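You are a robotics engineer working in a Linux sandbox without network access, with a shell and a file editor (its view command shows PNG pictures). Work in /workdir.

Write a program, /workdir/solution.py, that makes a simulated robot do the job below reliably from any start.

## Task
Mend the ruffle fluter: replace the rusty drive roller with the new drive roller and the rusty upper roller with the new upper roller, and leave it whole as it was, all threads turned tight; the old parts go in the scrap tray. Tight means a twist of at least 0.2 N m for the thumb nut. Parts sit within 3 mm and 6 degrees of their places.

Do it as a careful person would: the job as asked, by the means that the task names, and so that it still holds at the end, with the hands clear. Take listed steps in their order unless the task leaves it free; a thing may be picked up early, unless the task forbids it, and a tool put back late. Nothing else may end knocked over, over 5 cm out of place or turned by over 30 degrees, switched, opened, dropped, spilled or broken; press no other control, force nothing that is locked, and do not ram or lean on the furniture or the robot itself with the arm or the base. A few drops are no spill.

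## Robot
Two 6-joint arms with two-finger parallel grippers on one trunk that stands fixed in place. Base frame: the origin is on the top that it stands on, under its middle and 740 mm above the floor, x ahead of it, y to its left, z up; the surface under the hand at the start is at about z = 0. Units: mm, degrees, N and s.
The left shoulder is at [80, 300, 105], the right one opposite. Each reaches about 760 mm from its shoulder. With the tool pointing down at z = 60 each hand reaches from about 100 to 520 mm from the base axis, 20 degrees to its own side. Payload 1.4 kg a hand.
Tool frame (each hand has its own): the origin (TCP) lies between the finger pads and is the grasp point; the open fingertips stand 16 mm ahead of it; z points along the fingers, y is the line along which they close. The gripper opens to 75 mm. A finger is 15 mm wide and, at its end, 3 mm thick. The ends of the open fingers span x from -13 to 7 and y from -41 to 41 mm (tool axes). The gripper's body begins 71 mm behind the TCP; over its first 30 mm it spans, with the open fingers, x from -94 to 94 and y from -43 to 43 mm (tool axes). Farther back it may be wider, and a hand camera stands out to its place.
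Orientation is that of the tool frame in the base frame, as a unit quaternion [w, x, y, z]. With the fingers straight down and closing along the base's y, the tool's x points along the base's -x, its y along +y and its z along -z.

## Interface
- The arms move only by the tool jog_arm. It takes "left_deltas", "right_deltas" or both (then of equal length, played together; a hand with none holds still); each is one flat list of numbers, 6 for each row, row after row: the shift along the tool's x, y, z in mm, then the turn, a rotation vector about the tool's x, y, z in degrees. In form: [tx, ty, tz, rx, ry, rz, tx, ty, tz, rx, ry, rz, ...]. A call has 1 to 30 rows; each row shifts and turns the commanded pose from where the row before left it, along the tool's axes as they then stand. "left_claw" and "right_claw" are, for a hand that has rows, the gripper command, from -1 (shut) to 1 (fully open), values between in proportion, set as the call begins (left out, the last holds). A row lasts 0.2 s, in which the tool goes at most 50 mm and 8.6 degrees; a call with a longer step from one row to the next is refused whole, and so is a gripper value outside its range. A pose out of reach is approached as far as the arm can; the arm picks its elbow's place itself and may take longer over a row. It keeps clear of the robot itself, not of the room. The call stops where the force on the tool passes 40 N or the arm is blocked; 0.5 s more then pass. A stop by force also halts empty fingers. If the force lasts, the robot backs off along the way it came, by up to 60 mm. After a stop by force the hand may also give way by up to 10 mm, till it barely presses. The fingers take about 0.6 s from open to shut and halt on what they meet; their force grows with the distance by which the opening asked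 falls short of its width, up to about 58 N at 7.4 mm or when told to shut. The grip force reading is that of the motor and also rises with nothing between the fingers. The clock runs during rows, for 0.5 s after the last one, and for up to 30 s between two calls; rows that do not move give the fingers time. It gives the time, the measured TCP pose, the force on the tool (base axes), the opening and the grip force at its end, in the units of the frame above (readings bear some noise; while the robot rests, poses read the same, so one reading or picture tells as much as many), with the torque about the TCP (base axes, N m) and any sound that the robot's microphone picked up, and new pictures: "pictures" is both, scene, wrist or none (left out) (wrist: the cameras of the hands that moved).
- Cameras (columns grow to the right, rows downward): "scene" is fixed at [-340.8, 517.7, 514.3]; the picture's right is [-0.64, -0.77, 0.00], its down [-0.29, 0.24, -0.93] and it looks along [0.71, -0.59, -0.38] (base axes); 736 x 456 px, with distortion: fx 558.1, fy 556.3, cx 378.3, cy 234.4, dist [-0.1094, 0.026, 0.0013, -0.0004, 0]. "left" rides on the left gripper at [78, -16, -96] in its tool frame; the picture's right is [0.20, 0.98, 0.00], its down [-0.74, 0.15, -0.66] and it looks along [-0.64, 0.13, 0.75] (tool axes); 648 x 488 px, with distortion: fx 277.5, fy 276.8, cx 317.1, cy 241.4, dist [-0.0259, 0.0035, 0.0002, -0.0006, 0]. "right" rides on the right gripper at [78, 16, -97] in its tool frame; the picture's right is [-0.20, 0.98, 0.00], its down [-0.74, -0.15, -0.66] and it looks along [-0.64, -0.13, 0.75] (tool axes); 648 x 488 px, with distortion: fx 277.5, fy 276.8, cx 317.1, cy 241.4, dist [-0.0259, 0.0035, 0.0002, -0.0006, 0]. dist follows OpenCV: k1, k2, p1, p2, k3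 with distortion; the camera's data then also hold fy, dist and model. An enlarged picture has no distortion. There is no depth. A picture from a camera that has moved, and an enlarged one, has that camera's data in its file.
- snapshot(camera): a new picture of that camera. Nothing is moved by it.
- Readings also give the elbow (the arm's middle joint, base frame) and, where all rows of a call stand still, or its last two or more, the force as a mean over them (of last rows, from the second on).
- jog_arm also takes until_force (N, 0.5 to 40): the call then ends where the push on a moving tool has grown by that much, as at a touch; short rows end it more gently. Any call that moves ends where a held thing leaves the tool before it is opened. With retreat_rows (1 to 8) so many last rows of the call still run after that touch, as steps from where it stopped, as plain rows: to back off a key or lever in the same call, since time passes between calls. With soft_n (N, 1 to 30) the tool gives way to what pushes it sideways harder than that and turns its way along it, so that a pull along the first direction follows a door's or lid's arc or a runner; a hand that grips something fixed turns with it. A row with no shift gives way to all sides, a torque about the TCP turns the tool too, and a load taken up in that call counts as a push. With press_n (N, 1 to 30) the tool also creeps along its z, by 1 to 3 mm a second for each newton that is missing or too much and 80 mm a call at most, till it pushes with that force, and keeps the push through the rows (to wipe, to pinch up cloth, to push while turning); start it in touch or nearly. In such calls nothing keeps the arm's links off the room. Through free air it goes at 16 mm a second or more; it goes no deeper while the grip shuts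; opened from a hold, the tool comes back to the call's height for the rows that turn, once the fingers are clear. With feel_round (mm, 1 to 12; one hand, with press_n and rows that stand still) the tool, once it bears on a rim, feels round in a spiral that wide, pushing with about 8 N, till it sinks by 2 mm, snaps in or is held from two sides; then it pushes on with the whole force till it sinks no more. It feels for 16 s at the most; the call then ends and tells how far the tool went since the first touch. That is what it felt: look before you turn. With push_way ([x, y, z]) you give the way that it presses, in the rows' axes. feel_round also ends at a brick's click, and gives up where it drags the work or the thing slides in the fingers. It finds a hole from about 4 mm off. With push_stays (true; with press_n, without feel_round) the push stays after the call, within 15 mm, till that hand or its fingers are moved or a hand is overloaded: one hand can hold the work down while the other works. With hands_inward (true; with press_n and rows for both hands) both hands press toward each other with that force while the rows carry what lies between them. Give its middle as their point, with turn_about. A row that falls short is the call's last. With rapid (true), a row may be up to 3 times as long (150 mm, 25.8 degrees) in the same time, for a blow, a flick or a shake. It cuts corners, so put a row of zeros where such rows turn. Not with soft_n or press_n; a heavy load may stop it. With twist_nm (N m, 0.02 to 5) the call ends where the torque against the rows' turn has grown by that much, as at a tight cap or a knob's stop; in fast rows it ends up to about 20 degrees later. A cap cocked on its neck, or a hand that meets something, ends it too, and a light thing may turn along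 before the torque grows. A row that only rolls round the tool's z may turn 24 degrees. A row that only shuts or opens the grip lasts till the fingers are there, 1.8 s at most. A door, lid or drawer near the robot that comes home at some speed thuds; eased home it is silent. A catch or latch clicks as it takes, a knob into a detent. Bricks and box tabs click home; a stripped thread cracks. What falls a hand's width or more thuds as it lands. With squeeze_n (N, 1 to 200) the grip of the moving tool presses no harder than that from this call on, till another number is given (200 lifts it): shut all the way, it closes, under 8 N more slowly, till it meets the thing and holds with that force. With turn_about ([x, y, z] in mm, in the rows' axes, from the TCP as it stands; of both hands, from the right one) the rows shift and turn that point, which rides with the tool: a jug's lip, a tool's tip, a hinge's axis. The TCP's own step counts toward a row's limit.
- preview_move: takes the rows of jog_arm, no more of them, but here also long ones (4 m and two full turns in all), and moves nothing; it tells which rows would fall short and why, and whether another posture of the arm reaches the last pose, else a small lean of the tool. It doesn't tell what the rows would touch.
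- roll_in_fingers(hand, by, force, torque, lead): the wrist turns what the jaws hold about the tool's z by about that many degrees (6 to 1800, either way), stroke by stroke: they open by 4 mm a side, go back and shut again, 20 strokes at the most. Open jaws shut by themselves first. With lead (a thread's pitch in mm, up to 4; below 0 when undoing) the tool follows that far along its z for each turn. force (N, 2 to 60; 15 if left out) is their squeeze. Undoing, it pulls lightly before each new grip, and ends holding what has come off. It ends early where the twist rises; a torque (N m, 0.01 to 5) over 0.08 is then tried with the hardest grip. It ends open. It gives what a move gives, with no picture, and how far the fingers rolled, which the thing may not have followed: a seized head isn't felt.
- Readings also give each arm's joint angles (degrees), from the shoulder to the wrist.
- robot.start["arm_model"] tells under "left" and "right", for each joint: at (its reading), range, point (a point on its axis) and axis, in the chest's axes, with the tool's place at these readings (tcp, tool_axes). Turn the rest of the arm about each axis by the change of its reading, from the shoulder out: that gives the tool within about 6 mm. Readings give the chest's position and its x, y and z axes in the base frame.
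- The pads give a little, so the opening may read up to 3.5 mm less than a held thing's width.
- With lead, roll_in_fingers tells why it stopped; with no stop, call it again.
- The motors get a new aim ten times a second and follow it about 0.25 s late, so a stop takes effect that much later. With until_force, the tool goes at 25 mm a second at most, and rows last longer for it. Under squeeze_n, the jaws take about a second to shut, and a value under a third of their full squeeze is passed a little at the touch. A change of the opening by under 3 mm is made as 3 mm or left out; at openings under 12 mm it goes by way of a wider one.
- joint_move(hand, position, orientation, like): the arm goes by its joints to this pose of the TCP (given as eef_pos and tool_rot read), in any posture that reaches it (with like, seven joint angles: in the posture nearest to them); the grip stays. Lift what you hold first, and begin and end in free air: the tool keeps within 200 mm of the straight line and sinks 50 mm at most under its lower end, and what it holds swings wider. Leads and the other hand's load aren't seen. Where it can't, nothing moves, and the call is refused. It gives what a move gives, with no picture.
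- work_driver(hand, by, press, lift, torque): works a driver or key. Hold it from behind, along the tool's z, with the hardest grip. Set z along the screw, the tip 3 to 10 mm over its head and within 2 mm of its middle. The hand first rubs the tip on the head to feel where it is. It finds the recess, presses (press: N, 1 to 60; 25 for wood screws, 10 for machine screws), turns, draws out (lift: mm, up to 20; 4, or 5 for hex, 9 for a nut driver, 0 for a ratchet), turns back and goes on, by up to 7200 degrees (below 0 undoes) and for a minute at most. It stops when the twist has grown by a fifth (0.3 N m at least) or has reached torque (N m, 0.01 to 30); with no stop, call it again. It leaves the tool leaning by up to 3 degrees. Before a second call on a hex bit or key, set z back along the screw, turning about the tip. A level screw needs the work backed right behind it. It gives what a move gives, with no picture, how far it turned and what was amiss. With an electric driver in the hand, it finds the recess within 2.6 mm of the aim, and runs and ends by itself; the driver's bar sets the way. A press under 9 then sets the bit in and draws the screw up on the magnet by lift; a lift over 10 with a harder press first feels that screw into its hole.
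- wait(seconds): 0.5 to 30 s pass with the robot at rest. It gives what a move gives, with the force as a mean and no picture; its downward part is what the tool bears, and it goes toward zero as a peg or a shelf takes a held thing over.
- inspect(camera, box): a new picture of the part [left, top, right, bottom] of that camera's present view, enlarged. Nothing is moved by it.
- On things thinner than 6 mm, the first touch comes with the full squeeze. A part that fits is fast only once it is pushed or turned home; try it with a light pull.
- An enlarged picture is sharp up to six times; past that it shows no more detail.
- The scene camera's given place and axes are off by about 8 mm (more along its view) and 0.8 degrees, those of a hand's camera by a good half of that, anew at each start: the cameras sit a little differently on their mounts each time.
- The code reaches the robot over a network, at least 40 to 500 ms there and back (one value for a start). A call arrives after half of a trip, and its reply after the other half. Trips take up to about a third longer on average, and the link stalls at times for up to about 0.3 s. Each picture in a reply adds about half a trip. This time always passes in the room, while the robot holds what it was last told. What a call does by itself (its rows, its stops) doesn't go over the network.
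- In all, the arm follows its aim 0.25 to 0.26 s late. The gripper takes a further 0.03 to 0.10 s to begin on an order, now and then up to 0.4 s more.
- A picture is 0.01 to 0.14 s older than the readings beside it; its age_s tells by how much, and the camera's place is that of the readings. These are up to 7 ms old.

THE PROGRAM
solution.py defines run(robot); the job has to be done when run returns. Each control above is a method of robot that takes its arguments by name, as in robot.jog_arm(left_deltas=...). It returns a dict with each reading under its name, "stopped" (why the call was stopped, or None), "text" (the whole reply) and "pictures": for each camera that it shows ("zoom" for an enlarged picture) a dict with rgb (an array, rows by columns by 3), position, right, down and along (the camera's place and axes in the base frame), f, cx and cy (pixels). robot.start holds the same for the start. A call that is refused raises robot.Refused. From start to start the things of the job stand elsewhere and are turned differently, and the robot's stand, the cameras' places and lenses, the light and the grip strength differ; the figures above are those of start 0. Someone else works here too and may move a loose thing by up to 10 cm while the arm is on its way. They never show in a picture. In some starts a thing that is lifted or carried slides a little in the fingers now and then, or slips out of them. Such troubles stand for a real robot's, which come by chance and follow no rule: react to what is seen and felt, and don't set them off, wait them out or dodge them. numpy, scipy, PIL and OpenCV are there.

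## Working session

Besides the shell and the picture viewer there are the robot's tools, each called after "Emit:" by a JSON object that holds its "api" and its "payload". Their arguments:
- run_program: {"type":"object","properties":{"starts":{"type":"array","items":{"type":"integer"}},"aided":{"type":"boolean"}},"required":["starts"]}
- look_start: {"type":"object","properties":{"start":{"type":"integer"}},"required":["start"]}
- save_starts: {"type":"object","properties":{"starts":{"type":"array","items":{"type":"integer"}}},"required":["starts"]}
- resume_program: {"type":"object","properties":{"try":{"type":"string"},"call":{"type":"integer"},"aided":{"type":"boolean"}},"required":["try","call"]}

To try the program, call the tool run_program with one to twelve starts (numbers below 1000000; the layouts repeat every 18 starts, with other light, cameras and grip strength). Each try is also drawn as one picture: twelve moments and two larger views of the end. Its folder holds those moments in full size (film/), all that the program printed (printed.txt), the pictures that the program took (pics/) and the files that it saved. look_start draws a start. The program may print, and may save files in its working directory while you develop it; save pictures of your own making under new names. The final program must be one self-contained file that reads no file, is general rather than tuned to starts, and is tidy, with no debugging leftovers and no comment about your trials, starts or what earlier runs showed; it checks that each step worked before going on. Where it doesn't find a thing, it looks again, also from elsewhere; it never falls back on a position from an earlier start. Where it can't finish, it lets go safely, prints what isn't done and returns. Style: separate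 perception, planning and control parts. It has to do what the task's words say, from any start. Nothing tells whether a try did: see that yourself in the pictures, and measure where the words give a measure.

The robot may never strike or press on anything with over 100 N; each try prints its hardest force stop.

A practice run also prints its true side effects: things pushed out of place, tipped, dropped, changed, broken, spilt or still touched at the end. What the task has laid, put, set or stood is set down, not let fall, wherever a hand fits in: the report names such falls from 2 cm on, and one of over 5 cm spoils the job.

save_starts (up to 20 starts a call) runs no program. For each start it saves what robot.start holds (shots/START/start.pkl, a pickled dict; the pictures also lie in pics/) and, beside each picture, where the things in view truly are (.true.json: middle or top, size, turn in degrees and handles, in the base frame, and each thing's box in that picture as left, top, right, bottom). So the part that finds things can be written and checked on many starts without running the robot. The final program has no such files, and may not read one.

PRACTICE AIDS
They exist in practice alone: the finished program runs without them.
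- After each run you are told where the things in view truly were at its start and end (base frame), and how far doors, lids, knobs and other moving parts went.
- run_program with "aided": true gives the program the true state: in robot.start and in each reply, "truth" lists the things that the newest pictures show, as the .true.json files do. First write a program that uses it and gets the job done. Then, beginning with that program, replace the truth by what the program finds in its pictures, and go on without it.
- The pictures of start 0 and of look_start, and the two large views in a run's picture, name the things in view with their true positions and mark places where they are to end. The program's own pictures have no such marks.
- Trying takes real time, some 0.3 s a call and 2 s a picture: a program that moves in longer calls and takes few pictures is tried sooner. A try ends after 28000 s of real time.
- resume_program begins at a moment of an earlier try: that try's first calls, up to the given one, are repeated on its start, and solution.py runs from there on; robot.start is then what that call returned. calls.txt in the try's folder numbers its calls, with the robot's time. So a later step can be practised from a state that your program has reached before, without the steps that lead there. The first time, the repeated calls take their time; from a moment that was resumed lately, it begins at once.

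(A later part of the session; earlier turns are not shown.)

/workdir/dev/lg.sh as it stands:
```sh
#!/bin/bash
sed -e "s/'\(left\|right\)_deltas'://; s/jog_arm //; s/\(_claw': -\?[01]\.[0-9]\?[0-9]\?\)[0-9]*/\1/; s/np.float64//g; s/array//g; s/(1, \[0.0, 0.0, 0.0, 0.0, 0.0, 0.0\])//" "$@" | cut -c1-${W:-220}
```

Emit:
{"api": "run_program", "payload": {"starts": [45,47,49,50,51,53,54,55,58,59,61,64], "aided": true}}

```text
start 45: the program ran to its end; ended at 867 s after 353 calls; force stops 0; side effects: none; picture: runs/029_start45/film.png
truly, at the start (base frame, mm): new drive roller middle [205.0, 201.0, 35.0], turned -156.0 degrees; new upper roller middle [274.0, 242.0, 35.0], turned -156.0 degrees; fluter yoke middle [310.0, 0.0, 101.0], turned -90.0 degrees; thumb nut middle [289.0, 74.0, 112.0], turned -90.0 degrees; thumb nut middle [331.0, -74.0, 112.0], turned -90.0 degrees; rusty drive roller middle [310.0, -10.0, 52.0], turned 179.0 degrees; rusty upper roller middle [310.0, 0.0, 80.0], turned -177.0 degrees; scrap tray top [310.0, -290.0, 4.0], turned -90.0 degrees; scrap tray middle [310.0, -290.0, 15.0], turned -90.0 degrees; roller cradle middle [237.0, 226.0, 19.0], turned -66.0 degrees; leaflet middle [567.0, 99.0, 133.0], turned -79.0 degrees; fabric remnant middle [345.0, 610.0, 15.0], turned -88.0 degrees; fabric remnant middle [345.0, -610.0, 15.0], turned -93.0 degrees; fabric remnant middle [625.0, 610.0, 15.0], turned -91.0 degrees; fabric remnant middle [625.0, -610.0, 15.0], turned -87.0 degrees
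truly, at the end (base frame, mm): new drive roller middle [205.0, 201.0, 35.0], turned -156.0 degrees; new upper roller middle [274.0, 242.0, 35.0], turned -156.0 degrees; fluter yoke middle [161.0, -119.0, 12.0], turned 0.0 degrees; thumb nut middle [140.0, 122.0, 17.0], turned -122.0 degrees; thumb nut middle [183.0, 57.0, 17.0], turned -60.0 degrees; rusty drive roller middle [310.0, -10.0, 52.0], turned 0.0 degrees; rusty upper roller middle [342.0, -302.0, 18.0], turned 165.0 degrees; scrap tray top [310.0, -290.0, 4.0], turned -90.0 degrees; scrap tray middle [310.0, -290.0, 15.0], turned -90.0 degrees; roller cradle middle [237.0, 226.0, 19.0], turned -66.0 degrees; fabric remnant middle [345.0, 610.0, 15.0], turned -88.0 degrees; fabric remnant middle [345.0, -610.0, 15.0], turned -93.0 degrees; notions box middle [80.0, -672.0, 60.0], turned -180.0 degrees; leaflet middle [567.0, 99.0, 133.0], turned -79.0 degrees; fabric remnant middle [625.0, 610.0, 15.0], turned -91.0 degrees; fabric remnant middle [625.0, -610.0, 15.0], turned -87.0 degrees
Stopped: no hand can take the rusty drive roller where it has to go. Not done: scrap the rusty drive roller; fit the new drive roller; fit the new upper roller; fit the yoke; screw on the left thumb nut; screw on the right thumb nut; check the work.

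start 47: the program ran to its end; ended at 475 s after 289 calls; force stops 0; side effects: none; picture: runs/029_start47/film.png
truly, at the start (base frame, mm): new drive roller middle [268.0, 269.0, 35.0], turned 173.0 degrees; new upper roller middle [349.0, 269.0, 35.0], turned 173.0 degrees; fluter yoke middle [310.0, 0.0, 101.0], turned -90.0 degrees; thumb nut middle [289.0, 74.0, 112.0], turned -90.0 degrees; thumb nut middle [331.0, -74.0, 112.0], turned -90.0 degrees; rusty drive roller middle [310.0, -10.0, 52.0], turned 179.0 degrees; rusty upper roller middle [310.0, 0.0, 80.0], turned -177.0 degrees; scrap tray top [310.0, -290.0, 4.0], turned -90.0 degrees; roller cradle middle [308.0, 274.0, 19.0], turned -97.0 degrees; scrap tray middle [310.0, -290.0, 15.0], turned -90.0 degrees; leaflet middle [623.0, -44.0, 133.0], turned -103.0 degrees; fabric remnant middle [345.0, 610.0, 15.0], turned -88.0 degrees; fabric remnant middle [345.0, -610.0, 15.0], turned -93.0 degrees; fabric remnant middle [625.0, -610.0, 15.0], turned -87.0 degrees; fabric remnant middle [625.0, 610.0, 15.0], turned -91.0 degrees
truly, at the end (base frame, mm): new drive roller middle [268.0, 269.0, 35.0], turned 173.0 degrees; new upper roller middle [349.0, 269.0, 35.0], turned 173.0 degrees; fluter yoke middle [310.0, 0.0, 101.0], turned -90.0 degrees; thumb nut middle [189.0, 144.0, 17.0], turned -14.0 degrees; thumb nut middle [194.0, 74.0, 17.0], turned -14.0 degrees; rusty drive roller middle [310.0, -10.0, 52.0], turned 179.0 degrees; rusty upper roller middle [310.0, 0.0, 80.0], turned -177.0 degrees; scrap tray top [310.0, -290.0, 4.0], turned -90.0 degrees; scrap tray middle [310.0, -290.0, 15.0], turned -90.0 degrees; roller cradle middle [308.0, 274.0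, 19.0], turned -97.0 degrees; fabric remnant middle [345.0, -610.0, 15.0], turned -93.0 degrees; fabric remnant middle [345.0, 610.0, 15.0], turned -88.0 degrees; notions box middle [80.0, 672.0, 60.0], turned 0.0 degrees; notions box middle [80.0, -672.0, 60.0], turned -180.0 degrees; fabric remnant middle [625.0, -610.0, 15.0], turned -87.0 degrees
Stopped: the right arm was held up. Not done: take off the right thumb nut; take off the yoke; scrap the rusty upper roller; scrap the rusty drive roller; fit the new drive roller; fit the new upper roller; fit the yoke; screw on the left thumb nut; screw on the right thumb nut; check the work.

start 49: the program ran to its end; ended at 573 s after 266 calls; force stops 0; side effects: fluter nut2 is still touched; picture: runs/029_start49/film.png
truly, at the start (base frame, mm): new drive roller middle [256.0, 240.0, 35.0], turned -159.0 degrees; new upper roller middle [327.0, 277.0, 35.0], turned -159.0 degrees; fluter yoke middle [310.0, 0.0, 101.0], turned -90.0 degrees; thumb nut middle [289.0, 74.0, 112.0], turned -90.0 degrees; thumb nut middle [331.0, -74.0, 112.0], turned -90.0 degrees; rusty drive roller middle [310.0, -10.0, 52.0], turned 179.0 degrees; rusty upper roller middle [310.0, 0.0, 80.0], turned -177.0 degrees; scrap tray top [310.0, -290.0, 4.0], turned -90.0 degrees; scrap tray middle [310.0, -290.0, 15.0], turned -90.0 degrees; roller cradle middle [289.0, 263.0, 19.0], turned -69.0 degrees; leaflet middle [605.0, 92.0, 133.0], turned -84.0 degrees; fabric remnant middle [345.0, 610.0, 15.0], turned -88.0 degrees; fabric remnant middle [345.0, -610.0, 15.0], turned -93.0 degrees; fabric remnant middle [625.0, 610.0, 15.0], turned -91.0 degrees; fabric remnant middle [625.0, -610.0, 15.0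], turned -87.0 degrees
truly, at the end (base frame, mm): new drive roller middle [256.0, 240.0, 35.0], turned -159.0 degrees; new upper roller middle [327.0, 277.0, 35.0], turned -159.0 degrees; fluter yoke middle [310.0, 0.0, 101.0], turned -90.0 degrees; thumb nut middle [189.0, 143.0, 17.0], turned -90.0 degrees; thumb nut middle [446.0, 45.0, 17.0], turned 3.0 degrees; rusty drive roller middle [310.0, -10.0, 52.0], turned 179.0 degrees; rusty upper roller middle [310.0, 0.0, 80.0], turned -177.0 degrees; scrap tray top [310.0, -290.0, 4.0], turned -90.0 degrees; leaflet middle [605.0, 92.0, 133.0], turned -84.0 degrees; roller cradle middle [289.0, 263.0, 19.0], turned -69.0 degrees; fabric remnant middle [345.0, 610.0, 15.0], turned -88.0 degrees; scrap tray middle [310.0, -290.0, 15.0], turned -90.0 degrees; fabric remnant middle [625.0, 610.0, 15.0], turned -91.0 degrees
Stopped: the right arm was held up. Not done: take off the right thumb nut; take off the yoke; scrap the rusty upper roller; scrap the rusty drive roller; fit the new drive roller; fit the new upper roller; fit the yoke; screw on the left thumb nut; screw on the right thumb nut; check the work.

start 50: the program ran to its end; ended at 1576 s after 789 calls; force stops 0; side effects: none; picture: runs/029_start50/film.png
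truly, at the start (base frame, mm): new drive roller middle [253.0, 248.0, 35.0], turned 163.0 degrees; new upper roller middle [333.0, 234.0, 35.0], turned 163.0 degrees; fluter yoke middle [310.0, 0.0, 101.0], turned -90.0 degrees; thumb nut middle [289.0, 74.0, 112.0], turned -90.0 degrees; thumb nut middle [331.0, -74.0, 112.0], turned -90.0 degrees; rusty drive roller middle [310.0, -10.0, 52.0], turned 179.0 degrees; rusty upper roller middle [310.0, 0.0, 80.0], turned -177.0 degrees; scrap tray top [310.0, -290.0, 4.0], turned -90.0 degrees; scrap tray middle [310.0, -290.0, 15.0], turned -90.0 degrees; roller cradle middle [294.0, 246.0, 19.0], turned -107.0 degrees; fabric remnant middle [345.0, 610.0, 15.0], turned -88.0 degrees; fabric remnant middle [345.0, -610.0, 15.0], turned -93.0 degrees; leaflet middle [601.0, 17.0, 133.0], turned -100.0 degrees; fabric remnant middle [625.0, 610.0, 15.0], turned -91.0 degrees; fabric remnant middle [625.0, -610.0, 15.0], turned -87.0 degrees
truly, at the end (base frame, mm): new drive roller middle [310.0, -9.0, 52.0], turned 0.0 degrees; new upper roller middle [310.0, 0.0, 80.0], turned -180.0 degrees; fluter yoke middle [310.0, -1.0, 101.0], turned -91.0 degrees; thumb nut middle [289.0, 74.0, 112.0], turned 177.0 degrees; thumb nut middle [331.0, -74.0, 112.0], turned 134.0 degrees; rusty drive roller middle [286.0, -284.0, 22.0], turned 175.0 degrees; rusty upper roller middle [343.0, -298.0, 18.0], turned 165.0 degrees; scrap tray top [310.0, -290.0, 4.0], turned -90.0 degrees; scrap tray middle [310.0, -290.0, 15.0], turned -90.0 degrees; roller cradle middle [293.0, 250.0, 19.0], turned -107.0 degrees; fabric remnant middle [345.0, -610.0, 15.0], turned -93.0 degrees; fabric remnant middle [345.0, 610.0, 15.0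], turned -88.0 degrees; notions box middle [80.0, 672.0, 60.0], turned 0.0 degrees; notions box middle [80.0, -672.0, 60.0], turned -180.0 degrees; fabric remnant middle [625.0, -610.0, 15.0], turned -87.0 degrees
The fluter is mended and the rusty rollers are in the scrap tray.

start 51: the program ran to its end; ended at 1345 s after 757 calls; force stops 0; side effects: none; picture: runs/029_start51/film.png
truly, at the start (base frame, mm): new drive roller middle [269.0, 290.0, 35.0], turned -175.0 degrees; new upper roller middle [348.0, 307.0, 35.0], turned -175.0 degrees; fluter yoke middle [310.0, 50.0, 101.0], turned -90.0 degrees; thumb nut middle [289.0, 124.0, 112.0], turned -90.0 degrees; thumb nut middle [331.0, -24.0, 112.0], turned -90.0 degrees; rusty drive roller middle [310.0, 40.0, 52.0], turned 179.0 degrees; rusty upper roller middle [310.0, 50.0, 80.0], turned -177.0 degrees; scrap tray top [310.0, -240.0, 4.0], turned -90.0 degrees; roller cradle middle [308.0, 304.0, 19.0], turned -85.0 degrees; scrap tray middle [310.0, -240.0, 15.0], turned -90.0 degrees; leaflet middle [584.0, -74.0, 133.0], turned -75.0 degrees; fabric remnant middle [345.0, -560.0, 15.0], turned -93.0 degrees; fabric remnant middle [625.0, -560.0, 15.0], turned -87.0 degrees; fabric remnant middle [345.0, 660.0, 15.0], turned -88.0 degrees; fabric remnant middle [625.0, 660.0, 15.0], turned -91.0 degrees
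truly, at the end (base frame, mm): new drive roller middle [310.0, 41.0, 52.0], turned 180.0 degrees; new upper roller middle [310.0, 51.0, 80.0], turned 180.0 degrees; fluter yoke middle [311.0, 51.0, 101.0], turned -90.0 degrees; thumb nut middle [289.0, 124.0, 112.0], turned -68.0 degrees; thumb nut middle [331.0, -24.0, 112.0], turned -137.0 degrees; rusty drive roller middle [277.0, -233.0, 22.0], turned -28.0 degrees; rusty upper roller middle [340.0, -248.0, 18.0], turned -15.0 degrees; scrap tray top [310.0, -240.0, 4.0], turned -90.0 degrees; roller cradle middle [308.0, 304.0, 19.0], turned -85.0 degrees; scrap tray middle [310.0, -240.0, 15.0], turned -90.0 degrees; fabric remnant middle [345.0, -560.0, 15.0], turned -93.0 degrees; fabric remnant middle [345.0, 660.0, 15.0], turned -88.0 degrees; notions box middle [80.0, -622.0, 60.0], turned -180.0 degrees; fabric remnant middle [625.0, -560.0, 15.0], turned -87.0 degrees; leaflet middle [584.0, -74.0, 133.0], turned -75.0 degrees
The fluter is mended and the rusty rollers are in the scrap tray.

start 53: the program ran to its end; ended at 1731 s after 1030 calls; force stops 0; side effects: none; picture: runs/029_start53/film.png
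truly, at the start (base frame, mm): new drive roller middle [310.0, 225.0, 35.0], turned -169.0 degrees; new upper roller middle [386.0, 250.0, 35.0], turned -169.0 degrees; fluter yoke middle [310.0, 0.0, 101.0], turned -90.0 degrees; thumb nut middle [289.0, 74.0, 112.0], turned -90.0 degrees; thumb nut middle [331.0, -74.0, 112.0], turned -90.0 degrees; rusty drive roller middle [310.0, -10.0, 52.0], turned 179.0 degrees; rusty upper roller middle [310.0, 0.0, 80.0], turned -177.0 degrees; scrap tray top [310.0, -290.0, 4.0], turned -90.0 degrees; roller cradle middle [346.0, 242.0, 19.0], turned -79.0 degrees; scrap tray middle [310.0, -290.0, 15.0], turned -90.0 degrees; leaflet middle [586.0, 23.0, 133.0], turned -85.0 degrees; fabric remnant middle [345.0, 610.0, 15.0], turned -88.0 degrees; fabric remnant middle [345.0, -610.0, 15.0], turned -93.0 degrees; fabric remnant middle [625.0, 610.0, 15.0], turned -91.0 degrees; fabric remnant middle [625.0, -610.0, 15.0], turned -87.0 degrees
truly, at the end (base frame, mm): new drive roller middle [310.0, -10.0, 52.0], turned -180.0 degrees; new upper roller middle [310.0, -1.0, 80.0], turned -180.0 degrees; fluter yoke middle [310.0, 0.0, 101.0], turned -90.0 degrees; thumb nut middle [289.0, 74.0, 112.0], turned -120.0 degrees; thumb nut middle [331.0, -74.0, 112.0], turned 78.0 degrees; rusty drive roller middle [280.0, -282.0, 22.0], turned 170.0 degrees; rusty upper roller middle [345.0, -301.0, 18.0], turned 165.0 degrees; scrap tray top [310.0, -290.0, 4.0], turned -90.0 degrees; scrap tray middle [310.0, -290.0, 15.0], turned -90.0 degrees; roller cradle middle [346.0, 242.0, 19.0], turned -79.0 degrees; fabric remnant middle [345.0, -610.0, 15.0], turned -93.0 degrees; fabric remnant middle [345.0, 610.0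, 15.0], turned -88.0 degrees; notions box middle [80.0, 672.0, 60.0], turned 0.0 degrees; notions box middle [80.0, -672.0, 60.0], turned -180.0 degrees; fabric remnant middle [625.0, -610.0, 15.0], turned -87.0 degrees; fabric remnant middle [625.0, 610.0, 15.0], turned -91.0 degrees
The fluter is mended and the rusty rollers are in the scrap tray.

start 54: the program ran to its end; ended at 1674 s after 880 calls; force stops 0; side effects: none; picture: runs/029_start54/film.png
truly, at the start (base frame, mm): new drive roller middle [200.0, 175.0, 35.0], turned 168.0 degrees; new upper roller middle [280.0, 168.0, 35.0], turned 168.0 degrees; fluter yoke middle [310.0, -100.0, 101.0], turned -90.0 degrees; thumb nut middle [289.0, -26.0, 112.0], turned -90.0 degrees; thumb nut middle [331.0, -174.0, 112.0], turned -90.0 degrees; rusty drive roller middle [310.0, -110.0, 52.0], turned 179.0 degrees; rusty upper roller middle [310.0, -100.0, 80.0], turned -177.0 degrees; scrap tray top [310.0, -390.0, 4.0], turned -90.0 degrees; scrap tray middle [310.0, -390.0, 15.0], turned -90.0 degrees; roller cradle middle [240.0, 177.0, 19.0], turned -102.0 degrees; fabric remnant middle [345.0, 510.0, 15.0], turned -88.0 degrees; leaflet middle [579.0, -70.0, 133.0], turned -83.0 degrees; fabric remnant middle [625.0, 510.0, 15.0], turned -91.0 degrees; notions box middle [80.0, 572.0, 60.0], turned 0.0 degrees; fabric remnant middle [345.0, -710.0, 15.0], turned -93.0 degrees
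truly, at the end (base frame, mm): new drive roller middle [310.0, -110.0, 52.0], turned -180.0 degrees; new upper roller middle [310.0, -99.0, 80.0], turned 180.0 degrees; fluter yoke middle [310.0, -100.0, 101.0], turned -90.0 degrees; thumb nut middle [289.0, -26.0, 112.0], turned 133.0 degrees; thumb nut middle [331.0, -174.0, 112.0], turned -65.0 degrees; rusty drive roller middle [277.0, -385.0, 22.0], turned 172.0 degrees; rusty upper roller middle [339.0, -400.0, 18.0], turned 165.0 degrees; scrap tray top [310.0, -390.0, 4.0], turned -90.0 degrees; scrap tray middle [310.0, -390.0, 15.0], turned -90.0 degrees; fabric remnant middle [345.0, 510.0, 15.0], turned -88.0 degrees; notions box middle [80.0, 572.0, 60.0], turned 0.0 degrees; roller cradle middle [239.0, 177.0, 19.0], turned -102.0 degrees; fabric remnant middle [345.0, -710.0, 15.0], turned -93.0 degrees; fabric remnant middle [625.0, 510.0, 15.0], turned -91.0 degrees; notions box middle [80.0, -772.0, 60.0], turned -180.0 degrees
The fluter is mended and the rusty rollers are in the scrap tray.

start 55: the program ran to its end; ended at 321 s after 199 calls; force stops 0; side effects: none; picture: runs/029_start55/film.png
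truly, at the start (base frame, mm): new drive roller middle [252.0, 243.0, 35.0], turned 174.0 degrees; new upper roller middle [332.0, 245.0, 35.0], turned 174.0 degrees; fluter yoke middle [310.0, -50.0, 101.0], turned -90.0 degrees; thumb nut middle [289.0, 24.0, 112.0], turned -90.0 degrees; thumb nut middle [331.0, -124.0, 112.0], turned -90.0 degrees; rusty drive roller middle [310.0, -60.0, 52.0], turned 179.0 degrees; rusty upper roller middle [310.0, -50.0, 80.0], turned -177.0 degrees; scrap tray top [310.0, -340.0, 4.0], turned -90.0 degrees; scrap tray middle [310.0, -340.0, 15.0], turned -90.0 degrees; roller cradle middle [292.0, 249.0, 19.0], turned -96.0 degrees; fabric remnant middle [345.0, 560.0, 15.0], turned -88.0 degrees; leaflet middle [611.0, -85.0, 133.0], turned -101.0 degrees; fabric remnant middle [625.0, 560.0, 15.0], turned -91.0 degrees; fabric remnant middle [345.0, -660.0, 15.0], turned -93.0 degrees; fabric remnant middle [625.0, -660.0, 15.0], turned -87.0 degrees
truly, at the end (base frame, mm): new drive roller middle [252.0, 243.0, 35.0], turned 174.0 degrees; new upper roller middle [332.0, 245.0, 35.0], turned 174.0 degrees; fluter yoke middle [310.0, -50.0, 101.0], turned -90.0 degrees; thumb nut middle [190.0, 56.0, 17.0], turned -163.0 degrees; thumb nut middle [331.0, -124.0, 112.0], turned -90.0 degrees; rusty drive roller middle [310.0, -60.0, 52.0], turned 179.0 degrees; rusty upper roller middle [310.0, -50.0, 80.0], turned -177.0 degrees; scrap tray top [310.0, -340.0, 4.0], turned -90.0 degrees; scrap tray middle [310.0, -340.0, 15.0], turned -90.0 degrees; roller cradle middle [292.0, 249.0, 19.0], turned -96.0 degrees; fabric remnant middle [345.0, 560.0, 15.0], turned -88.0 degrees; notions box middle [80.0, 622.0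, 60.0], turned 0.0 degrees; fabric remnant middle [345.0, -660.0, 15.0], turned -93.0 degrees; notions box middle [80.0, -722.0, 60.0], turned -180.0 degrees; fabric remnant middle [625.0, 560.0, 15.0], turned -91.0 degrees
Stopped: the left arm was held up. Not done: take off the left thumb nut; take off the right thumb nut; take off the yoke; scrap the rusty upper roller; scrap the rusty drive roller; fit the new drive roller; fit the new upper roller; fit the yoke; screw on the left thumb nut; screw on the right thumb nut; check the work.

start 58: the program ran to its end; ended at 445 s after 263 calls; force stops 0; side effects: fluter nut2 is still touched; fluter yoke is still touched; picture: runs/029_start58/film.png
truly, at the start (base frame, mm): new drive roller middle [353.0, 344.0, 35.0], turned 171.0 degrees; new upper roller middle [434.0, 341.0, 35.0], turned 171.0 degrees; fluter yoke middle [310.0, 50.0, 101.0], turned -90.0 degrees; thumb nut middle [289.0, 124.0, 112.0], turned -90.0 degrees; thumb nut middle [331.0, -24.0, 112.0], turned -90.0 degrees; rusty drive roller middle [310.0, 40.0, 52.0], turned 179.0 degrees; rusty upper roller middle [310.0, 50.0, 80.0], turned -177.0 degrees; scrap tray top [310.0, -240.0, 4.0], turned -90.0 degrees; roller cradle middle [393.0, 348.0, 19.0], turned -99.0 degrees; scrap tray middle [310.0, -240.0, 15.0], turned -90.0 degrees; fabric remnant middle [345.0, -560.0, 15.0], turned -93.0 degrees; leaflet middle [616.0, -63.0, 133.0], turned -83.0 degrees; fabric remnant middle [625.0, -560.0, 15.0], turned -87.0 degrees; fabric remnant middle [345.0, 660.0, 15.0], turned -88.0 degrees; fabric remnant middle [625.0, 660.0, 15.0], turned -91.0 degrees
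truly, at the end (base frame, mm): new drive roller middle [353.0, 344.0, 35.0], turned 171.0 degrees; fluter yoke middle [309.0, 50.0, 101.0], turned -90.0 degrees; thumb nut middle [189.0, 162.0, 17.0], turned -138.0 degrees; thumb nut middle [440.0, 87.0, 18.0], turned -80.0 degrees; rusty drive roller middle [310.0, 40.0, 52.0], turned 179.0 degrees; rusty upper roller middle [310.0, 50.0, 80.0], turned -177.0 degrees; scrap tray top [310.0, -240.0, 4.0], turned -90.0 degrees; roller cradle middle [393.0, 348.0, 19.0], turned -99.0 degrees; leaflet middle [616.0, -63.0, 133.0], turned -83.0 degrees; fabric remnant middle [345.0, 660.0, 15.0], turned -88.0 degrees; scrap tray middle [310.0, -240.0, 15.0], turned -90.0 degrees; notions box middle [80.0, 722.0, 60.0], turned 0.0 degrees
Stopped: the right arm was held up. Not done: take off the right thumb nut; take off the yoke; scrap the rusty upper roller; scrap the rusty drive roller; fit the new drive roller; fit the new upper roller; fit the yoke; screw on the left thumb nut; screw on the right thumb nut; check the work.

start 59: the program ran to its end; ended at 835 s after 441 calls; force stops 0; side effects: fluter idler is still touched; picture: runs/029_start59/film.png
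truly, at the start (base frame, mm): new drive roller middle [223.0, 221.0, 35.0], turned -145.0 degrees; new upper roller middle [284.0, 274.0, 35.0], turned -145.0 degrees; fluter yoke middle [260.0, -50.0, 101.0], turned -90.0 degrees; thumb nut middle [239.0, 24.0, 112.0], turned -90.0 degrees; thumb nut middle [281.0, -124.0, 112.0], turned -90.0 degrees; rusty drive roller middle [260.0, -60.0, 52.0], turned 179.0 degrees; rusty upper roller middle [260.0, -50.0, 80.0], turned -177.0 degrees; scrap tray top [260.0, -340.0, 4.0], turned -90.0 degrees; roller cradle middle [250.0, 251.0, 19.0], turned -55.0 degrees; scrap tray middle [260.0, -340.0, 15.0], turned -90.0 degrees; fabric remnant middle [295.0, 560.0, 15.0], turned -88.0 degrees; leaflet middle [573.0, -31.0, 133.0], turned -104.0 degrees; fabric remnant middle [575.0, 560.0, 15.0], turned -91.0 degrees; fabric remnant middle [295.0, -660.0, 15.0], turned -93.0 degrees; fabric remnant middle [575.0, -660.0, 15.0], turned -87.0 degrees
truly, at the end (base frame, mm): new drive roller middle [260.0, -59.0, 52.0], turned 180.0 degrees; new upper roller middle [322.0, -114.0, 35.0], turned 156.0 degrees; fluter yoke middle [148.0, -21.0, 12.0], turned -90.0 degrees; thumb nut middle [141.0, 122.0, 17.0], turned -38.0 degrees; thumb nut middle [161.0, -153.0, 17.0], turned -48.0 degrees; rusty drive roller middle [235.0, -342.0, 22.0], turned 174.0 degrees; rusty upper roller middle [294.0, -350.0, 18.0], turned -15.0 degrees; scrap tray top [260.0, -340.0, 4.0], turned -90.0 degrees; scrap tray middle [260.0, -340.0, 15.0], turned -90.0 degrees; leaflet middle [573.0, -31.0, 133.0], turned -104.0 degrees; fabric remnant middle [295.0, -660.0, 15.0], turned -93.0 degrees; roller cradle middle [249.0, 251.0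, 19.0], turned -56.0 degrees; notions box middle [30.0, -722.0, 60.0], turned -180.0 degrees; fabric remnant middle [575.0, -660.0, 15.0], turned -87.0 degrees
Stopped: there is no place to set the new upper roller down. Not done: fit the new upper roller; fit the yoke; screw on the left thumb nut; screw on the right thumb nut; check the work.

start 61: the program ran to its end; ended at 1508 s after 854 calls; force stops 0; side effects: none; picture: runs/029_start61/film.png
truly, at the start (base frame, mm): new drive roller middle [225.0, 270.0, 35.0], turned -145.0 degrees; new upper roller middle [285.0, 324.0, 35.0], turned -145.0 degrees; fluter yoke middle [260.0, 0.0, 101.0], turned -90.0 degrees; thumb nut middle [239.0, 74.0, 112.0], turned -90.0 degrees; thumb nut middle [281.0, -74.0, 112.0], turned -90.0 degrees; rusty drive roller middle [260.0, -10.0, 52.0], turned 179.0 degrees; rusty upper roller middle [260.0, 0.0, 80.0], turned -177.0 degrees; scrap tray top [260.0, -290.0, 4.0], turned -90.0 degrees; roller cradle middle [252.0, 300.0, 19.0], turned -55.0 degrees; scrap tray middle [260.0, -290.0, 15.0], turned -90.0 degrees; leaflet middle [539.0, 108.0, 133.0], turned -91.0 degrees; fabric remnant middle [295.0, 610.0, 15.0], turned -88.0 degrees; fabric remnant middle [295.0, -610.0, 15.0], turned -93.0 degrees; fabric remnant middle [575.0, -610.0, 15.0], turned -87.0 degrees; fabric remnant middle [575.0, 610.0, 15.0], turned -91.0 degrees
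truly, at the end (base frame, mm): new drive roller middle [260.0, -9.0, 52.0], turned -180.0 degrees; new upper roller middle [260.0, 1.0, 80.0], turned 180.0 degrees; fluter yoke middle [260.0, 0.0, 101.0], turned -90.0 degrees; thumb nut middle [239.0, 74.0, 112.0], turned -106.0 degrees; thumb nut middle [281.0, -74.0, 112.0], turned 174.0 degrees; rusty drive roller middle [225.0, -285.0, 22.0], turned -28.0 degrees; rusty upper roller middle [287.0, -303.0, 18.0], turned -15.0 degrees; scrap tray top [260.0, -290.0, 4.0], turned -90.0 degrees; roller cradle middle [250.0, 300.0, 19.0], turned -56.0 degrees; scrap tray middle [260.0, -290.0, 15.0], turned -90.0 degrees; fabric remnant middle [295.0, 610.0, 15.0], turned -88.0 degrees; fabric remnant middle [295.0, -610.0, 15.0], turned -93.0 degrees; notions box middle [30.0, 672.0, 60.0], turned 0.0 degrees; notions box middle [30.0, -672.0, 60.0], turned -180.0 degrees; fabric remnant middle [575.0, -610.0, 15.0], turned -87.0 degrees; leaflet middle [550.0, 123.0, 133.0], turned -89.0 degrees
The fluter is mended and the rusty rollers are in the scrap tray.

start 64: the program ran to its end; ended at 1321 s after 718 calls; force stops 0; side effects: none; picture: runs/029_start64/film.png
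truly, at the start (base frame, mm): new drive roller middle [274.0, 308.0, 35.0], turned 180.0 degrees; new upper roller middle [354.0, 317.0, 35.0], turned 180.0 degrees; fluter yoke middle [260.0, 50.0, 101.0], turned -90.0 degrees; thumb nut middle [239.0, 124.0, 112.0], turned -90.0 degrees; thumb nut middle [281.0, -24.0, 112.0], turned -90.0 degrees; rusty drive roller middle [260.0, 40.0, 52.0], turned 179.0 degrees; rusty upper roller middle [260.0, 50.0, 80.0], turned -177.0 degrees; scrap tray top [260.0, -240.0, 4.0], turned -90.0 degrees; roller cradle middle [313.0, 317.0, 19.0], turned -90.0 degrees; scrap tray middle [260.0, -240.0, 15.0], turned -90.0 degrees; leaflet middle [551.0, 125.0, 133.0], turned -95.0 degrees; fabric remnant middle [295.0, -560.0, 15.0], turned -93.0 degrees; fabric remnant middle [575.0, -560.0, 15.0], turned -87.0 degrees; fabric remnant middle [295.0, 660.0, 15.0], turned -88.0 degrees; fabric remnant middle [575.0, 660.0, 15.0], turned -91.0 degrees
truly, at the end (base frame, mm): new drive roller middle [260.0, 40.0, 52.0], turned 180.0 degrees; new upper roller middle [260.0, 51.0, 80.0], turned 0.0 degrees; fluter yoke middle [261.0, 51.0, 101.0], turned -90.0 degrees; thumb nut middle [239.0, 124.0, 112.0], turned -124.0 degrees; thumb nut middle [281.0, -24.0, 112.0], turned -138.0 degrees; rusty drive roller middle [227.0, -232.0, 22.0], turned -35.0 degrees; rusty upper roller middle [290.0, -249.0, 18.0], turned 165.0 degrees; scrap tray top [260.0, -240.0, 4.0], turned -90.0 degrees; roller cradle middle [312.0, 317.0, 19.0], turned -90.0 degrees; scrap tray middle [260.0, -240.0, 15.0], turned -90.0 degrees; fabric remnant middle [295.0, -560.0, 15.0], turned -93.0 degrees; fabric remnant middle [295.0, 660.0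, 15.0], turned -88.0 degrees; notions box middle [30.0, -622.0, 60.0], turned -180.0 degrees; fabric remnant middle [575.0, -560.0, 15.0], turned -87.0 degrees; leaflet middle [551.0, 125.0, 133.0], turned -95.0 degrees; fabric remnant middle [575.0, 660.0, 15.0], turned -91.0 degrees
The fluter is mended and the rusty rollers are in the scrap tray.
```

```bash
cd /workdir; grep -h RESID runs/029_start{50,51,53,54,61,64}/log.txt | awk '{printf "%.1f\n", int($2*2)/2}' | sort -n | uniq -c | tr '\n' ';'; echo; for s in 45 47 49 55 58 59; do echo "== $s $(grep FAULTS runs/029_start$s/log.txt)"; grep "^!!" runs/029_start$s/log.txt | cut -c1-90 | sed 's/ call.*//' | uniq -c | head -8; done
```

```text
     24 1.0;     24 1.5;      5 2.0;      2 2.5;      2 3.0;      3 3.5;      4 4.0;      1 4.5;      2 5.0;      2 5.5;      3 6.5;      2 8.5;      1 9.0;      1 11.0;      1 13.0;      1 13.5;      1 18.0;      1 25.0;      1 27.5;      2 29.0;      1 33.0;      1 47.5;      1 62.5;      1 91.0;      1 92.0;
== 45 FAULTS [(7, 'move', 'new_drive', (-80, -40, 20)), (8, 'drop', 0.8), (6, 'move', 'tray', (-60, 50, -10))]
      7 !! lift the right arm was held up
      1 !! set_down the yoke does not get down
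      1 !! INJECT (6, 'move', 'tray', (-60, 50, -10))
     12 !! transfer no hand can take the rusty drive roller where it has to go
      1 !! INJECT (7, 'move', 'new_drive', (-80, -40, 20))
== 47 FAULTS [(7, 'move', 'cradle', (-50, -60, 20)), (5, 'move', 'tray', (50, -50, 10)), (9, 'move', 'yoke', (-30, 80, 25))]
      1 !! pulls_off a part slipped from the left hand
     12 !! lift the right arm was held up
== 49 FAULTS [(5, 'drop', 0), (9, 'drop', 0.6)]
     24 !! lift the right arm was held up
== 55 FAULTS [(4, 'drop', 0), (7, 'drop', 0)]
     19 !! lift the left arm was held up
== 58 FAULTS [(6, 'drop', 0), (8, 'drop', 0)]
      6 !! lift the right arm was held up
      1 !! lift a move leads out of the right arm's reach
     17 !! lift the right arm was held up
== 59 FAULTS [(4, 'drop', 0.55), (8, 'drop', 0.6)]
      1 !! INJECT drop 0.55 7 13
      1 !! hover a part slipped from the right hand
      1 !! INJECT drop 0.6 13 22
      1 !! hover a part slipped from the left hand
      1 !! expect the new upper roller is not where it was
      1 !! seat the new upper roller lies badly in the hand
     11 !! refuge there is no place to set the new upper roller down
      6 !! lift the left arm was held up
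```

```bash
cd /workdir; for s in 55 47; do n=$(grep -n "held up" runs/029_start$s/log.txt | head -1 | cut -d: -f1); sed -n "$((n-6)),$((n+16))p" runs/029_start$s/log.txt | W=190 dev/lg.sh | grep -v "  fit"; echo; done
```

```text
  #143 t254.3 {'rapid': True,  (10, [15.2, 8.4, -5.7, -23.0, 1.6, -139.7])} -> p[292.2, 31.7, 143.3] F[4.5, -5.8, 1.7] M[0.04, -0.02, -0.05] op24.8 g53.4  
>>>>> pulls_off left
  #144 t255.2 { (2, [-4.7, -8.4, -10.7, 0.5, -0.2, -0.1])} -> p[295.3, 27.7, 161.3] F[-3.6, 4.7, -3.3] M[-0.01, -0.01, -0.05] op24.8 g53.1  
>>>> lift left left thumb nut
  #145 t256.2 { (2, [-9.3, -18.1, -17.2, 4.4, -1.7, -0.6])} -> p[308.3, 14.5, 178.0] F[-4.3, 4.0, -6.0] M[-0.06, -0.04, 0.03] op24.8 g52.9  
  RESID 3.6 n2 [ 0.1 -0.3  0.8  3.6  0.1 -0.1]
!! lift the left arm was held up call 145
>> free_hand
  #146 t256.9 { (1, [-0.5, -0.8, -3.5, 0.7, -0.1, -0.2])} -> p[308.6, 13.7, 179.3] F[2.4, -2.4, 0.8] M[0.02, 0.06, -0.06] op24.8 g52.8  
>>> lift left left thumb nut
  #147 t257.9 { (2, [-9.9, -21.7, -13.0, 4.2, -1.6, -0.6])} -> p[323.4, -2.8, 198.4] F[-5.0, 5.6, -5.8] M[0.0, -0.04, 0.0] op24.8 g52.7  
  RESID 4.1 n2 [-0.  -0.6  1.4  4.1  0.2 -0.2]
!! lift the left arm was held up call 147
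>> free_hand
  #148 t258.6 { (1, [-0.6, -3.2, -4.3, 0.9, -0.2, -0.3])} -> p[324.3, -3.8, 200.2] F[-0.5, 1.4, -2.7] M[0.03, 0.06, -0.01] op24.8 g53.2  
>>> lift left left thumb nut
  #149 t259.6 { (2, [-11.9, -27.4, -12.6, 5.1, -1.9, -0.7])} -> p[342.7, -22.5, 222.1] F[-6.3, 5.9, -6.2] M[-0.04, -0.04, -0.01] op24.8 g52.6  
  RESID 5.1 n2 [ 0.2 -0.7  1.5  5.1  0.3 -0.1]
!! lift the left arm was held up call 149
>> free_hand
  #150 t260.3 { (1, [-2.0, -3.2, -4.0, 1.0, -0.3, -0.4])} -> p[344.8, -24.8, 225.2] F[4.3, -4.0, 4.8] M[0.14, -0.01, -0.07] op24.8 g52.8  
>>> lift left left thumb nut
  #151 t261.5 { (2, [-16.6, -40.8, -12.2, 7.7, -2.8, -1.1])} -> p[370.2, -50.7, 251.8] F[-5.7, 5.7, -7.3] M[-0.04, -0.03, 0.05] op24.8 g52.9  

  #252 t426.0 {'rapid': True,  (12, [12.0, 10.1, -4.7, -27.5, 1.4, -169.4])} -> p[333.8, -77.7, 141.8] F[0.0, 0.0, -1.6] M[0.04, -0.1, -0.07] op24.6 g52.1  
>>>>> pulls_off right
  #253 t427.0 { (2, [-2.4, -6.3, -10.4, 0.0, -0.0, -0.0])} -> p[336.0, -77.0, 155.6] F[-7.5, -5.8, -6.7] M[0.07, -0.1, -0.06] op24.6 g52.6  
>>>> lift right right thumb nut
  #254 t427.9 { (2, [-4.0, -15.5, -13.5, 3.5, -0.4, -0.5])} -> p[346.2, -66.2, 169.9] F[-4.8, -5.2, -5.8] M[0.09, -0.04, 0.0] op24.6 g51.9  
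  RESID 3.7 n2 [-0.2  0.  -0.3  3.7  0.   0.1]
!! lift the right arm was held up call 254
>> free_hand
  #255 t428.7 { (1, [0.3, 1.6, -1.2, 0.3, 0.0, 0.1])} -> p[346.3, -66.3, 170.0] F[-1.0, -1.4, -2.1] M[0.03, -0.01, -0.03] op24.6 g52.2  
>>> lift right right thumb nut
  #256 t429.7 { (2, [-4.2, -17.8, -12.7, 3.4, -0.4, -0.5])} -> p[356.0, -58.0, 184.3] F[-5.1, -4.0, -4.5] M[0.02, 0.0, 0.01] op24.6 g52.4  
  RESID 3.7 n2 [ 0.1  0.3 -0.9  3.7  0.1  0. ]
!! lift the right arm was held up call 256
>> free_hand
  #257 t430.4 { (1, [0.9, 4.2, -0.8, -0.1, 0.0, 0.1])} -> p[355.3, -59.0, 182.7] F[2.4, 2.3, 1.3] M[-0.03, 0.04, 0.01] op24.6 g52.0  
>>> lift right right thumb nut
  #258 t431.4 { (2, [-4.0, -18.9, -10.9, 3.4, -0.4, -0.5])} -> p[366.2, -49.8, 198.3] F[-2.2, -1.3, -1.6] M[-0.06, 0.03, -0.04] op24.6 g51.8  
  RESID 4.0 n2 [ 0.1  0.4 -0.8  4.   0.1 -0. ]
!! lift the right arm was held up call 258
>> free_hand
  #259 t432.2 { (1, [1.1, 4.2, -1.4, -0.1, -0.1, 0.1])} -> p[365.7, -50.2, 197.2] F[1.6, 2.8, 2.1] M[0.0, 0.02, -0.03] op24.6 g51.6  
>>> lift right right thumb nut
  #260 t433.1 { (2, [-4.6, -23.3, -11.0, 4.0, -0.5, -0.6])} -> p[378.3, -38.8, 213.6] F[-6.9, -5.4, -7.0] M[0.0, -0.04, 0.0] op24.6 g51.8  
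```

```bash
cd /workdir; for s in 50 51 53 54 61 64; do grep -A1 "RESID" runs/029_start$s/log.txt | grep -v "^--" | paste - - | awk '$2>2.4' | cut -c1-150; done | head -40
```

```text
  RESID 3.5 n2 [ 0.1  0.1 -0.4  3.5  0.3 -0.1]	!! lift the left arm was held up call 149
  RESID 3.4 n2 [ 0.   0.3 -0.5  3.4  0.1 -0.1]	!! lift the left arm was held up call 151
  RESID 3.6 n2 [ 0.1  0.1 -0.2  3.6  0.2 -0. ]	!! lift the left arm was held up call 153
  RESID 3.6 n2 [-0.1  0.3 -0.6  3.6 -0.  -0.3]	!! lift the left arm was held up call 155
  RESID 4.4 n2 [ 0.2  0.2 -0.6  4.4  0.4 -0. ]	!! lift the left arm was held up call 157
  RESID 5.0 n2 [-0.1  0.3 -0.5  5.   0.2 -0.2]	!! lift the left arm was held up call 159
  RESID 5.9 n2 [-0.  -0.4  0.3  5.9  0.3 -0.1]	!! lift the left arm was held up call 161
  RESID 8.9 n2 [-0.1 -0.2 -0.9  8.9  0.1 -0.3]	!! lift the left arm was held up call 163
  RESID 29.0 n2 [  0.    0.8 -29.   16.4  -0.3  -0.2]	!! lift the left arm was held up call 165
  RESID 9.0 n2 [-0.1  0.6 -9.   6.3 -0.1  0.1]	!! lift the left arm was held up call 167
  RESID 2.8 n2 [ 0.1  0.4 -2.8  0.5 -0.   0.1]	>>> refuge left left thumb nut
  RESID 27.5 n19 [ 16.7  27.5 -22.2  -1.8  -0.   24.4]	!! hover a part slipped from the left hand call 338
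  RESID 18.3 n15 [ -9.1  18.3 -18.1  -0.2  -0.   -1.5]	!! hover a part slipped from the right hand call 624
  RESID 92.0 n21 [ 19.6 -12.4  37.5 -23.9  -3.7 -92. ]	!! hover a part slipped from the left hand call 123
  RESID 3.1 n2 [ 0.  -0.   0.4  3.1  0.   0.1]	!! lift the right arm was held up call 213
  RESID 4.4 n2 [-0.1 -0.1  0.5  4.4 -0.1  0.2]	!! lift the right arm was held up call 215
  RESID 5.7 n2 [ 0.   0.8 -1.1  5.7  0.   0.1]	!! lift the right arm was held up call 217
  RESID 6.9 n2 [ 0.  -0.3  0.7  6.9  0.  -0. ]	!! lift the right arm was held up call 219
  RESID 29.0 n2 [ -0.1   0.1 -29.   22.6   0.1  -0.1]	!! lift the right arm was held up call 221
  RESID 47.6 n15 [-36.  -33.8  47.6  -7.9   0.3 -23.4]	!! hover a part slipped from the right hand call 283
  RESID 4.2 n30 [-0.5  4.2  2.9 -3.6 -2.3  0.3]	!! hover the right arm was held up call 787
  RESID 4.1 n2 [ 0.1 -0.4  0.5  4.1  0.1  0. ]	!! lift the left arm was held up call 147
  RESID 4.7 n2 [-0.  -0.5  0.6  4.7  0.1 -0.2]	!! lift the left arm was held up call 149
  RESID 6.8 n2 [ 0.1 -0.2  0.3  6.8  0.1 -0.2]	!! lift the left arm was held up call 151
  RESID 13.4 n2 [ -0.1   0.7 -13.4  11.6  -0.   -0.1]	!! lift the left arm was held up call 153
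  RESID 8.7 n2 [ 0.1  0.6 -8.7  6.7  0.2  0. ]	!! lift the left arm was held up call 155
  RESID 11.3 n2 [  0.   -1.5 -11.3   7.6   0.2  -0.1]	!! lift the left arm was held up call 157
  RESID 13.7 n2 [ -0.2   0.3 -13.7   8.3  -0.3  -0.1]	!! lift the left arm was held up call 159
  RESID 5.0 n2 [ 0.   0.6 -5.   3.9  0.   0. ]	!! lift the left arm was held up call 161
  RESID 6.8 n2 [-0.1  1.7 -6.8  5.  -0.  -0.1]	!! lift the left arm was held up call 163
  RESID 25.4 n2 [ -0.1  10.  -25.4  16.    0.1   0.7]	!! lift the left arm was held up call 165
  RESID 62.9 n23 [-34.4  -8.7  17.1  -4.8   8.3  62.9]	!! hover a part slipped from the right hand call 325
  RESID 2.8 n2 [-0.1 -0.3 -0.   2.8 -0.  -0.1]	>>> set_down left left thumb nut [-110.0, 140.0, 0.0, 0.0, 0.0, 0.0]
  RESID 91.0 n20 [ 15.7 -25.5  49.2 -28.2   6.8  91. ]	!! hover a part slipped from the right hand call 234
  RESID 33.2 n17 [-22.6 -20.8  33.2  -9.2  -1.7 -15.6]	!! hover a part slipped from the right hand call 275
```

```bash
cd /workdir; n=$(grep -n "INJECT drop 0.6" runs/029_start59/log.txt | head -1 | cut -d: -f1); sed -n "$n,\$p" runs/029_start59/log.txt | W=210 dev/lg.sh | grep -v "  fit.*score 0.[0-4]" | head -62 | sed 's/ M\[.*\] op/ op/'
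```

```text
!! INJECT drop 0.6 13 22
  #346 t635.9 { (13, [-180.8, -42.7, -101.9, 1.0, -0.5, 18.2])} -> p[319.3, 122.1, 190.0] F[-4.4, 3.8, -6.7] op27.4 g57.8  
  #347 t637.0 {'left_claw': 0.31,  } -> p[321.3, 121.3, 191.7] F[-1.6, 1.6, -1.3] op49.3 g0.1  heard: thud
  #348 t639.1 wait {'seconds': 1.5} -> p[271.2, -409.0, 184.9] F[-2.1, 1.1, -1.0] op45.7 g0.0  
  #349 t640.4 {'left_claw': -1.0,  } -> p[321.8, 120.9, 192.8] F[-1.7, 2.4, -2.4] op0.0 g42.6  
  RESID 23.6 n22 [ 23.6  20.7 -15.8  -2.1   1.1   7.4]
!! hover a part slipped from the left hand call 349
>> free_hand
  #350 t641.2 { (1, [-0.9, 0.3, -3.5, 0.2, -0.7, 0.1])} -> p[323.7, 120.3, 196.1] F[-2.5, 2.2, -3.8] op0.0 g42.4  
  #351 t642.4 { (2, [-9.7, 2.2, -26.5, -4.8, -5.2, 0.5])} -> p[325.4, 118.5, 221.0] F[-4.0, 2.4, -5.6] op0.0 g42.7  
  RESID 1.3 n2 [ 0.2  0.1  1.3 -0.2  0.6  0.1]
  #352 t643.5 {'left_claw': 0.19,  } -> p[326.1, 118.6, 222.2] F[1.6, -0.9, -0.2] op45.4 g0.0  
  #353 t644.4 { (1, [0.0, -0.0, -0.0, 0.0, 0.0, 0.0])} -> p[326.2, 118.7, 222.2] F[-0.3, 0.6, -1.7] op45.4 g0.1  
>> fit new upper roller
>>>> search cradle [-9.0, 307.4, 0.0, 0.1, -0.0, 34.7]
>>>>> look_for cradle right [-62.2, 122.4, 189.9, -97.8, 136.6, 11.9] 0.2
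>>>>>>> withdraw left
  #354 t648.6 { (16, [251.0, 166.1, -3.7, -11.6, 14.0, -72.2])} -> p[260.6, 389.1, 179.7] F[2.3, -0.4, 1.7] op45.4 g0.0  
  #355 t649.6 {'right_claw': 1.0,  } -> p[271.3, -408.9, 185.0] F[-1.3, 0.7, 0.2] op74.5 g0.1  
  #356 t655.5 { (26, [-269.3, 500.7, 3.5, -13.9, -17.4, -70.6])} -> p[197.5, 77.4, 187.8] F[-3.1, -8.9, -5.5] op74.5 g0.0  
  RESID 1.5 n26 [-0.2  0.5 -1.5  0.9 -0.2  0. ]
  fit127 score 0.85 n312 f278 d[ 2.4  6.1  1.8  1.2 -0.2 -0.1] sd[0.3 0.2 0.5 0.1 0.1 0.1] 0.8s
  fit128 score 0.82 n347 f668 d[-4.4 -2.6  0.7  0.3  0.  -0.3] sd[0.3 0.2 0.3 0.1 0.1 0.1] 4.0s
  fit129 score 0.84 n347 f668 d[-4.3 -2.7  0.7  0.3  0.  -0.3] sd[0.3 0.2 0.3 0.1 0.1 0.1] 3.6s
  fit130 score 0.82 n347 f648 d[ 3.2 -0.2  0.8  0.3 -0.   0.3] sd[0.3 0.2 0.3 0.1 0.1 0.1] 3.3s
  = sight cradle [-11.0, 302.6, 19.2] [-11.1, 302.9, 0.1, 0.3, 0.1, 34.4]  err[-0.0, 1.8, -0.4] tilt0 
>>>> search new upper roller [62.6, 162.1, 192.2, -3.2, -3.1, 16.6]
>>>>> look_for new upper roller left [30.3, 204.9, 190.0, 49.7, 162.8, -4.2] 0.2
>>>>>>> withdraw right
  #361 t667.9 { (26, [298.0, -471.9, -23.2, 13.1, 15.1, 69.9])} -> p[273.3, -407.1, 188.0] F[2.8, -0.7, 2.4] op74.5 g0.0  
  #362 t669.0 {'left_claw': 1.0,  } -> p[259.3, 390.0, 179.4] F[2.4, -0.5, 1.3] op74.9 g0.0  
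  #363 t672.7 { (15, [-98.0, -221.8, 7.1, 7.0, 0.7, 33.5])} -> p[287.3, 162.2, 189.2] F[-2.0, 1.6, -2.1] op74.9 g0.0  
  fit132 score 0.78 n698 f278 d[ 2.6  1.8 -3.6  0.4  0.   0.1] sd[0.1 0.2 0.3 0.1 0.1 0. ] 7.3s
  fit138 score 0.53 n246 f573 d[ 1.7 -7.4 -0.2 -0.   0.   2.3] sd[0.2 0.2 0.5 0.2 0.2 0.2] 4.1s
  fit139 score 0.70 n240 f573 d[ 2.8 -0.5 -8.3  2.6  0.   0.7] sd[0.5 0.5 1.3 0.7 3.4 0.3] 2.9s
  fit143 score 0.55 n165 f629 d[  5.6  -3.2 -16.7   7.1   0.    2.9] sd[0.4 2.5 1.3 1.3 3.4 0.3] 2.1s
  fit144 score 0.58 n136 f629 d[ 1.6 -2.2 -5.1  2.9  0.1  0.7] sd[0.4 3.  1.3 1.8 3.5 0.5] 3.4s
  = sight new upper roller [66.4, 161.9, 13.7] [66.4, 161.9, 13.8, -0.0, -0.0, 13.0]  err[7.4, -3.1, -9.2] tilt99 
>>> pick new upper roller ([0.0, 0.0, 80.0, 0.0, 0.0, 0.0])
>>>> reach_for new upper roller ([0.0, 0.0, 80.0, 0.0, 0.0, 0.0])
  = transfer (left,[0.0, 1.9, 5.7, 117.6, 117.6, -18.6],[0.0, 0.0, 80.0, 0.0, 0.0, -0.0],True)
  #371 t691.1 {'left_claw': 0.28,  } -> p[288.1, 161.4, 189.8] F[-2.5, 1.6, -2.1] op47.9 g0.1  
  #372 t694.5 { (13, [-17.2, 13.1, 137.3, 10.1, -7.8, 42.9])} -> p[328.8, 118.3, 62.9] F[1.7, -0.3, 2.4] op47.9 g0.0  
  fit145 score 0.51 n184 f437 d[-3.6  3.5 -0.   0.   0.   0.6] sd[0.2 1.6 0.7 0.3 0.3 0.2] 2.2s
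  = spot new upper roller True [62.6, 164.3, 13.9, -0.0, -0.0, 13.7]  err[3.6, -0.7, -9.1] tilt99 
  #374 t697.3 { (4, [22.7, 1.8, 41.2, -0.8, 0.7, -2.5])} -> p[323.9, 124.1, 15.2] F[3.0, -0.6, 2.0] op47.9 g0.0  
  = spot new upper roller False [62.6, 164.3, 13.9, -0.0, -0.0, 13.7]  err[3.6, -0.7, -9.1] tilt99 
!! expect the new upper roller is not where it was call 375
>> free_hand
  #376 t698.8 { (1, [-3.8, -0.0, -4.1, -0.4, -0.6, 0.7])} -> p[323.2, 123.3, 15.2] F[0.2, 0.6, 0.5] op47.9 g0.1  
  #377 t699.7 {'left_claw': 0.27,  } -> p[323.3, 123.5, 15.2] F[-0.1, 0.1, 0.4] op47.9 g0.0  
  #378 t701.3 { (5, [-19.9, -3.6, -62.1, -0.3, -0.3, 0.1])} -> p[323.7, 123.8, 74.0] F[-0.5, 1.0, -2.3] op47.9 g0.1  
>> fit new upper roller
>>>> search new upper roller [62.6, 164.3, 13.9, -0.0, -0.0, 13.7]
>>>>> look_for new upper roller left [30.7, 206.4, 190.0, 49.1, 163.2, -4.1] 0.2
  #379 t702.5 {'left_claw': 1.0,  } -> p[324.0, 123.7, 75.2] F[1.5, -0.4, -2.8] op74.9 g0.1  
  #380 t705.6 { (12, [21.9, -16.0, -113.9, -9.6, 8.3, -42.5])} -> p[293.9, 163.0, 186.3] F[3.6, -1.8, 2.2] op74.9 g0.0  
  fit147 score 0.79 n673 f278 d[ 2.2  2.  -0.5  0.2 -0.2  0.2] sd[0.1 0.2 0.3 0.1 0.1 0. ] 1.7s
  fit148 score 0.54 n241 f556 d[ 2.9 -3.  -0.2 -0.   0.  -0.5] sd[0.2 0.2 0.5 0.2 0.2 0.2] 3.7s
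  fit149 score 0.54 n241 f556 d[ 2.9 -3.  -0.2 -0.   0.  -0.6] sd[0.2 0.2 0.5 0.2 0.2 0.2] 2.8s
  fit153 score 0.54 n228 f566 d[ 2.5 -1.1 -0.2 -0.   0.   2.9] sd[0.2 0.2 0.5 0.2 0.2 0.2] 2.4s
  fit154 score 0.68 n232 f556 d[ 2.3  0.  -7.5  2.7  0.   0.7] sd[0.5 0.5 1.3 0.6 3.4 0.3] 2.3s
```

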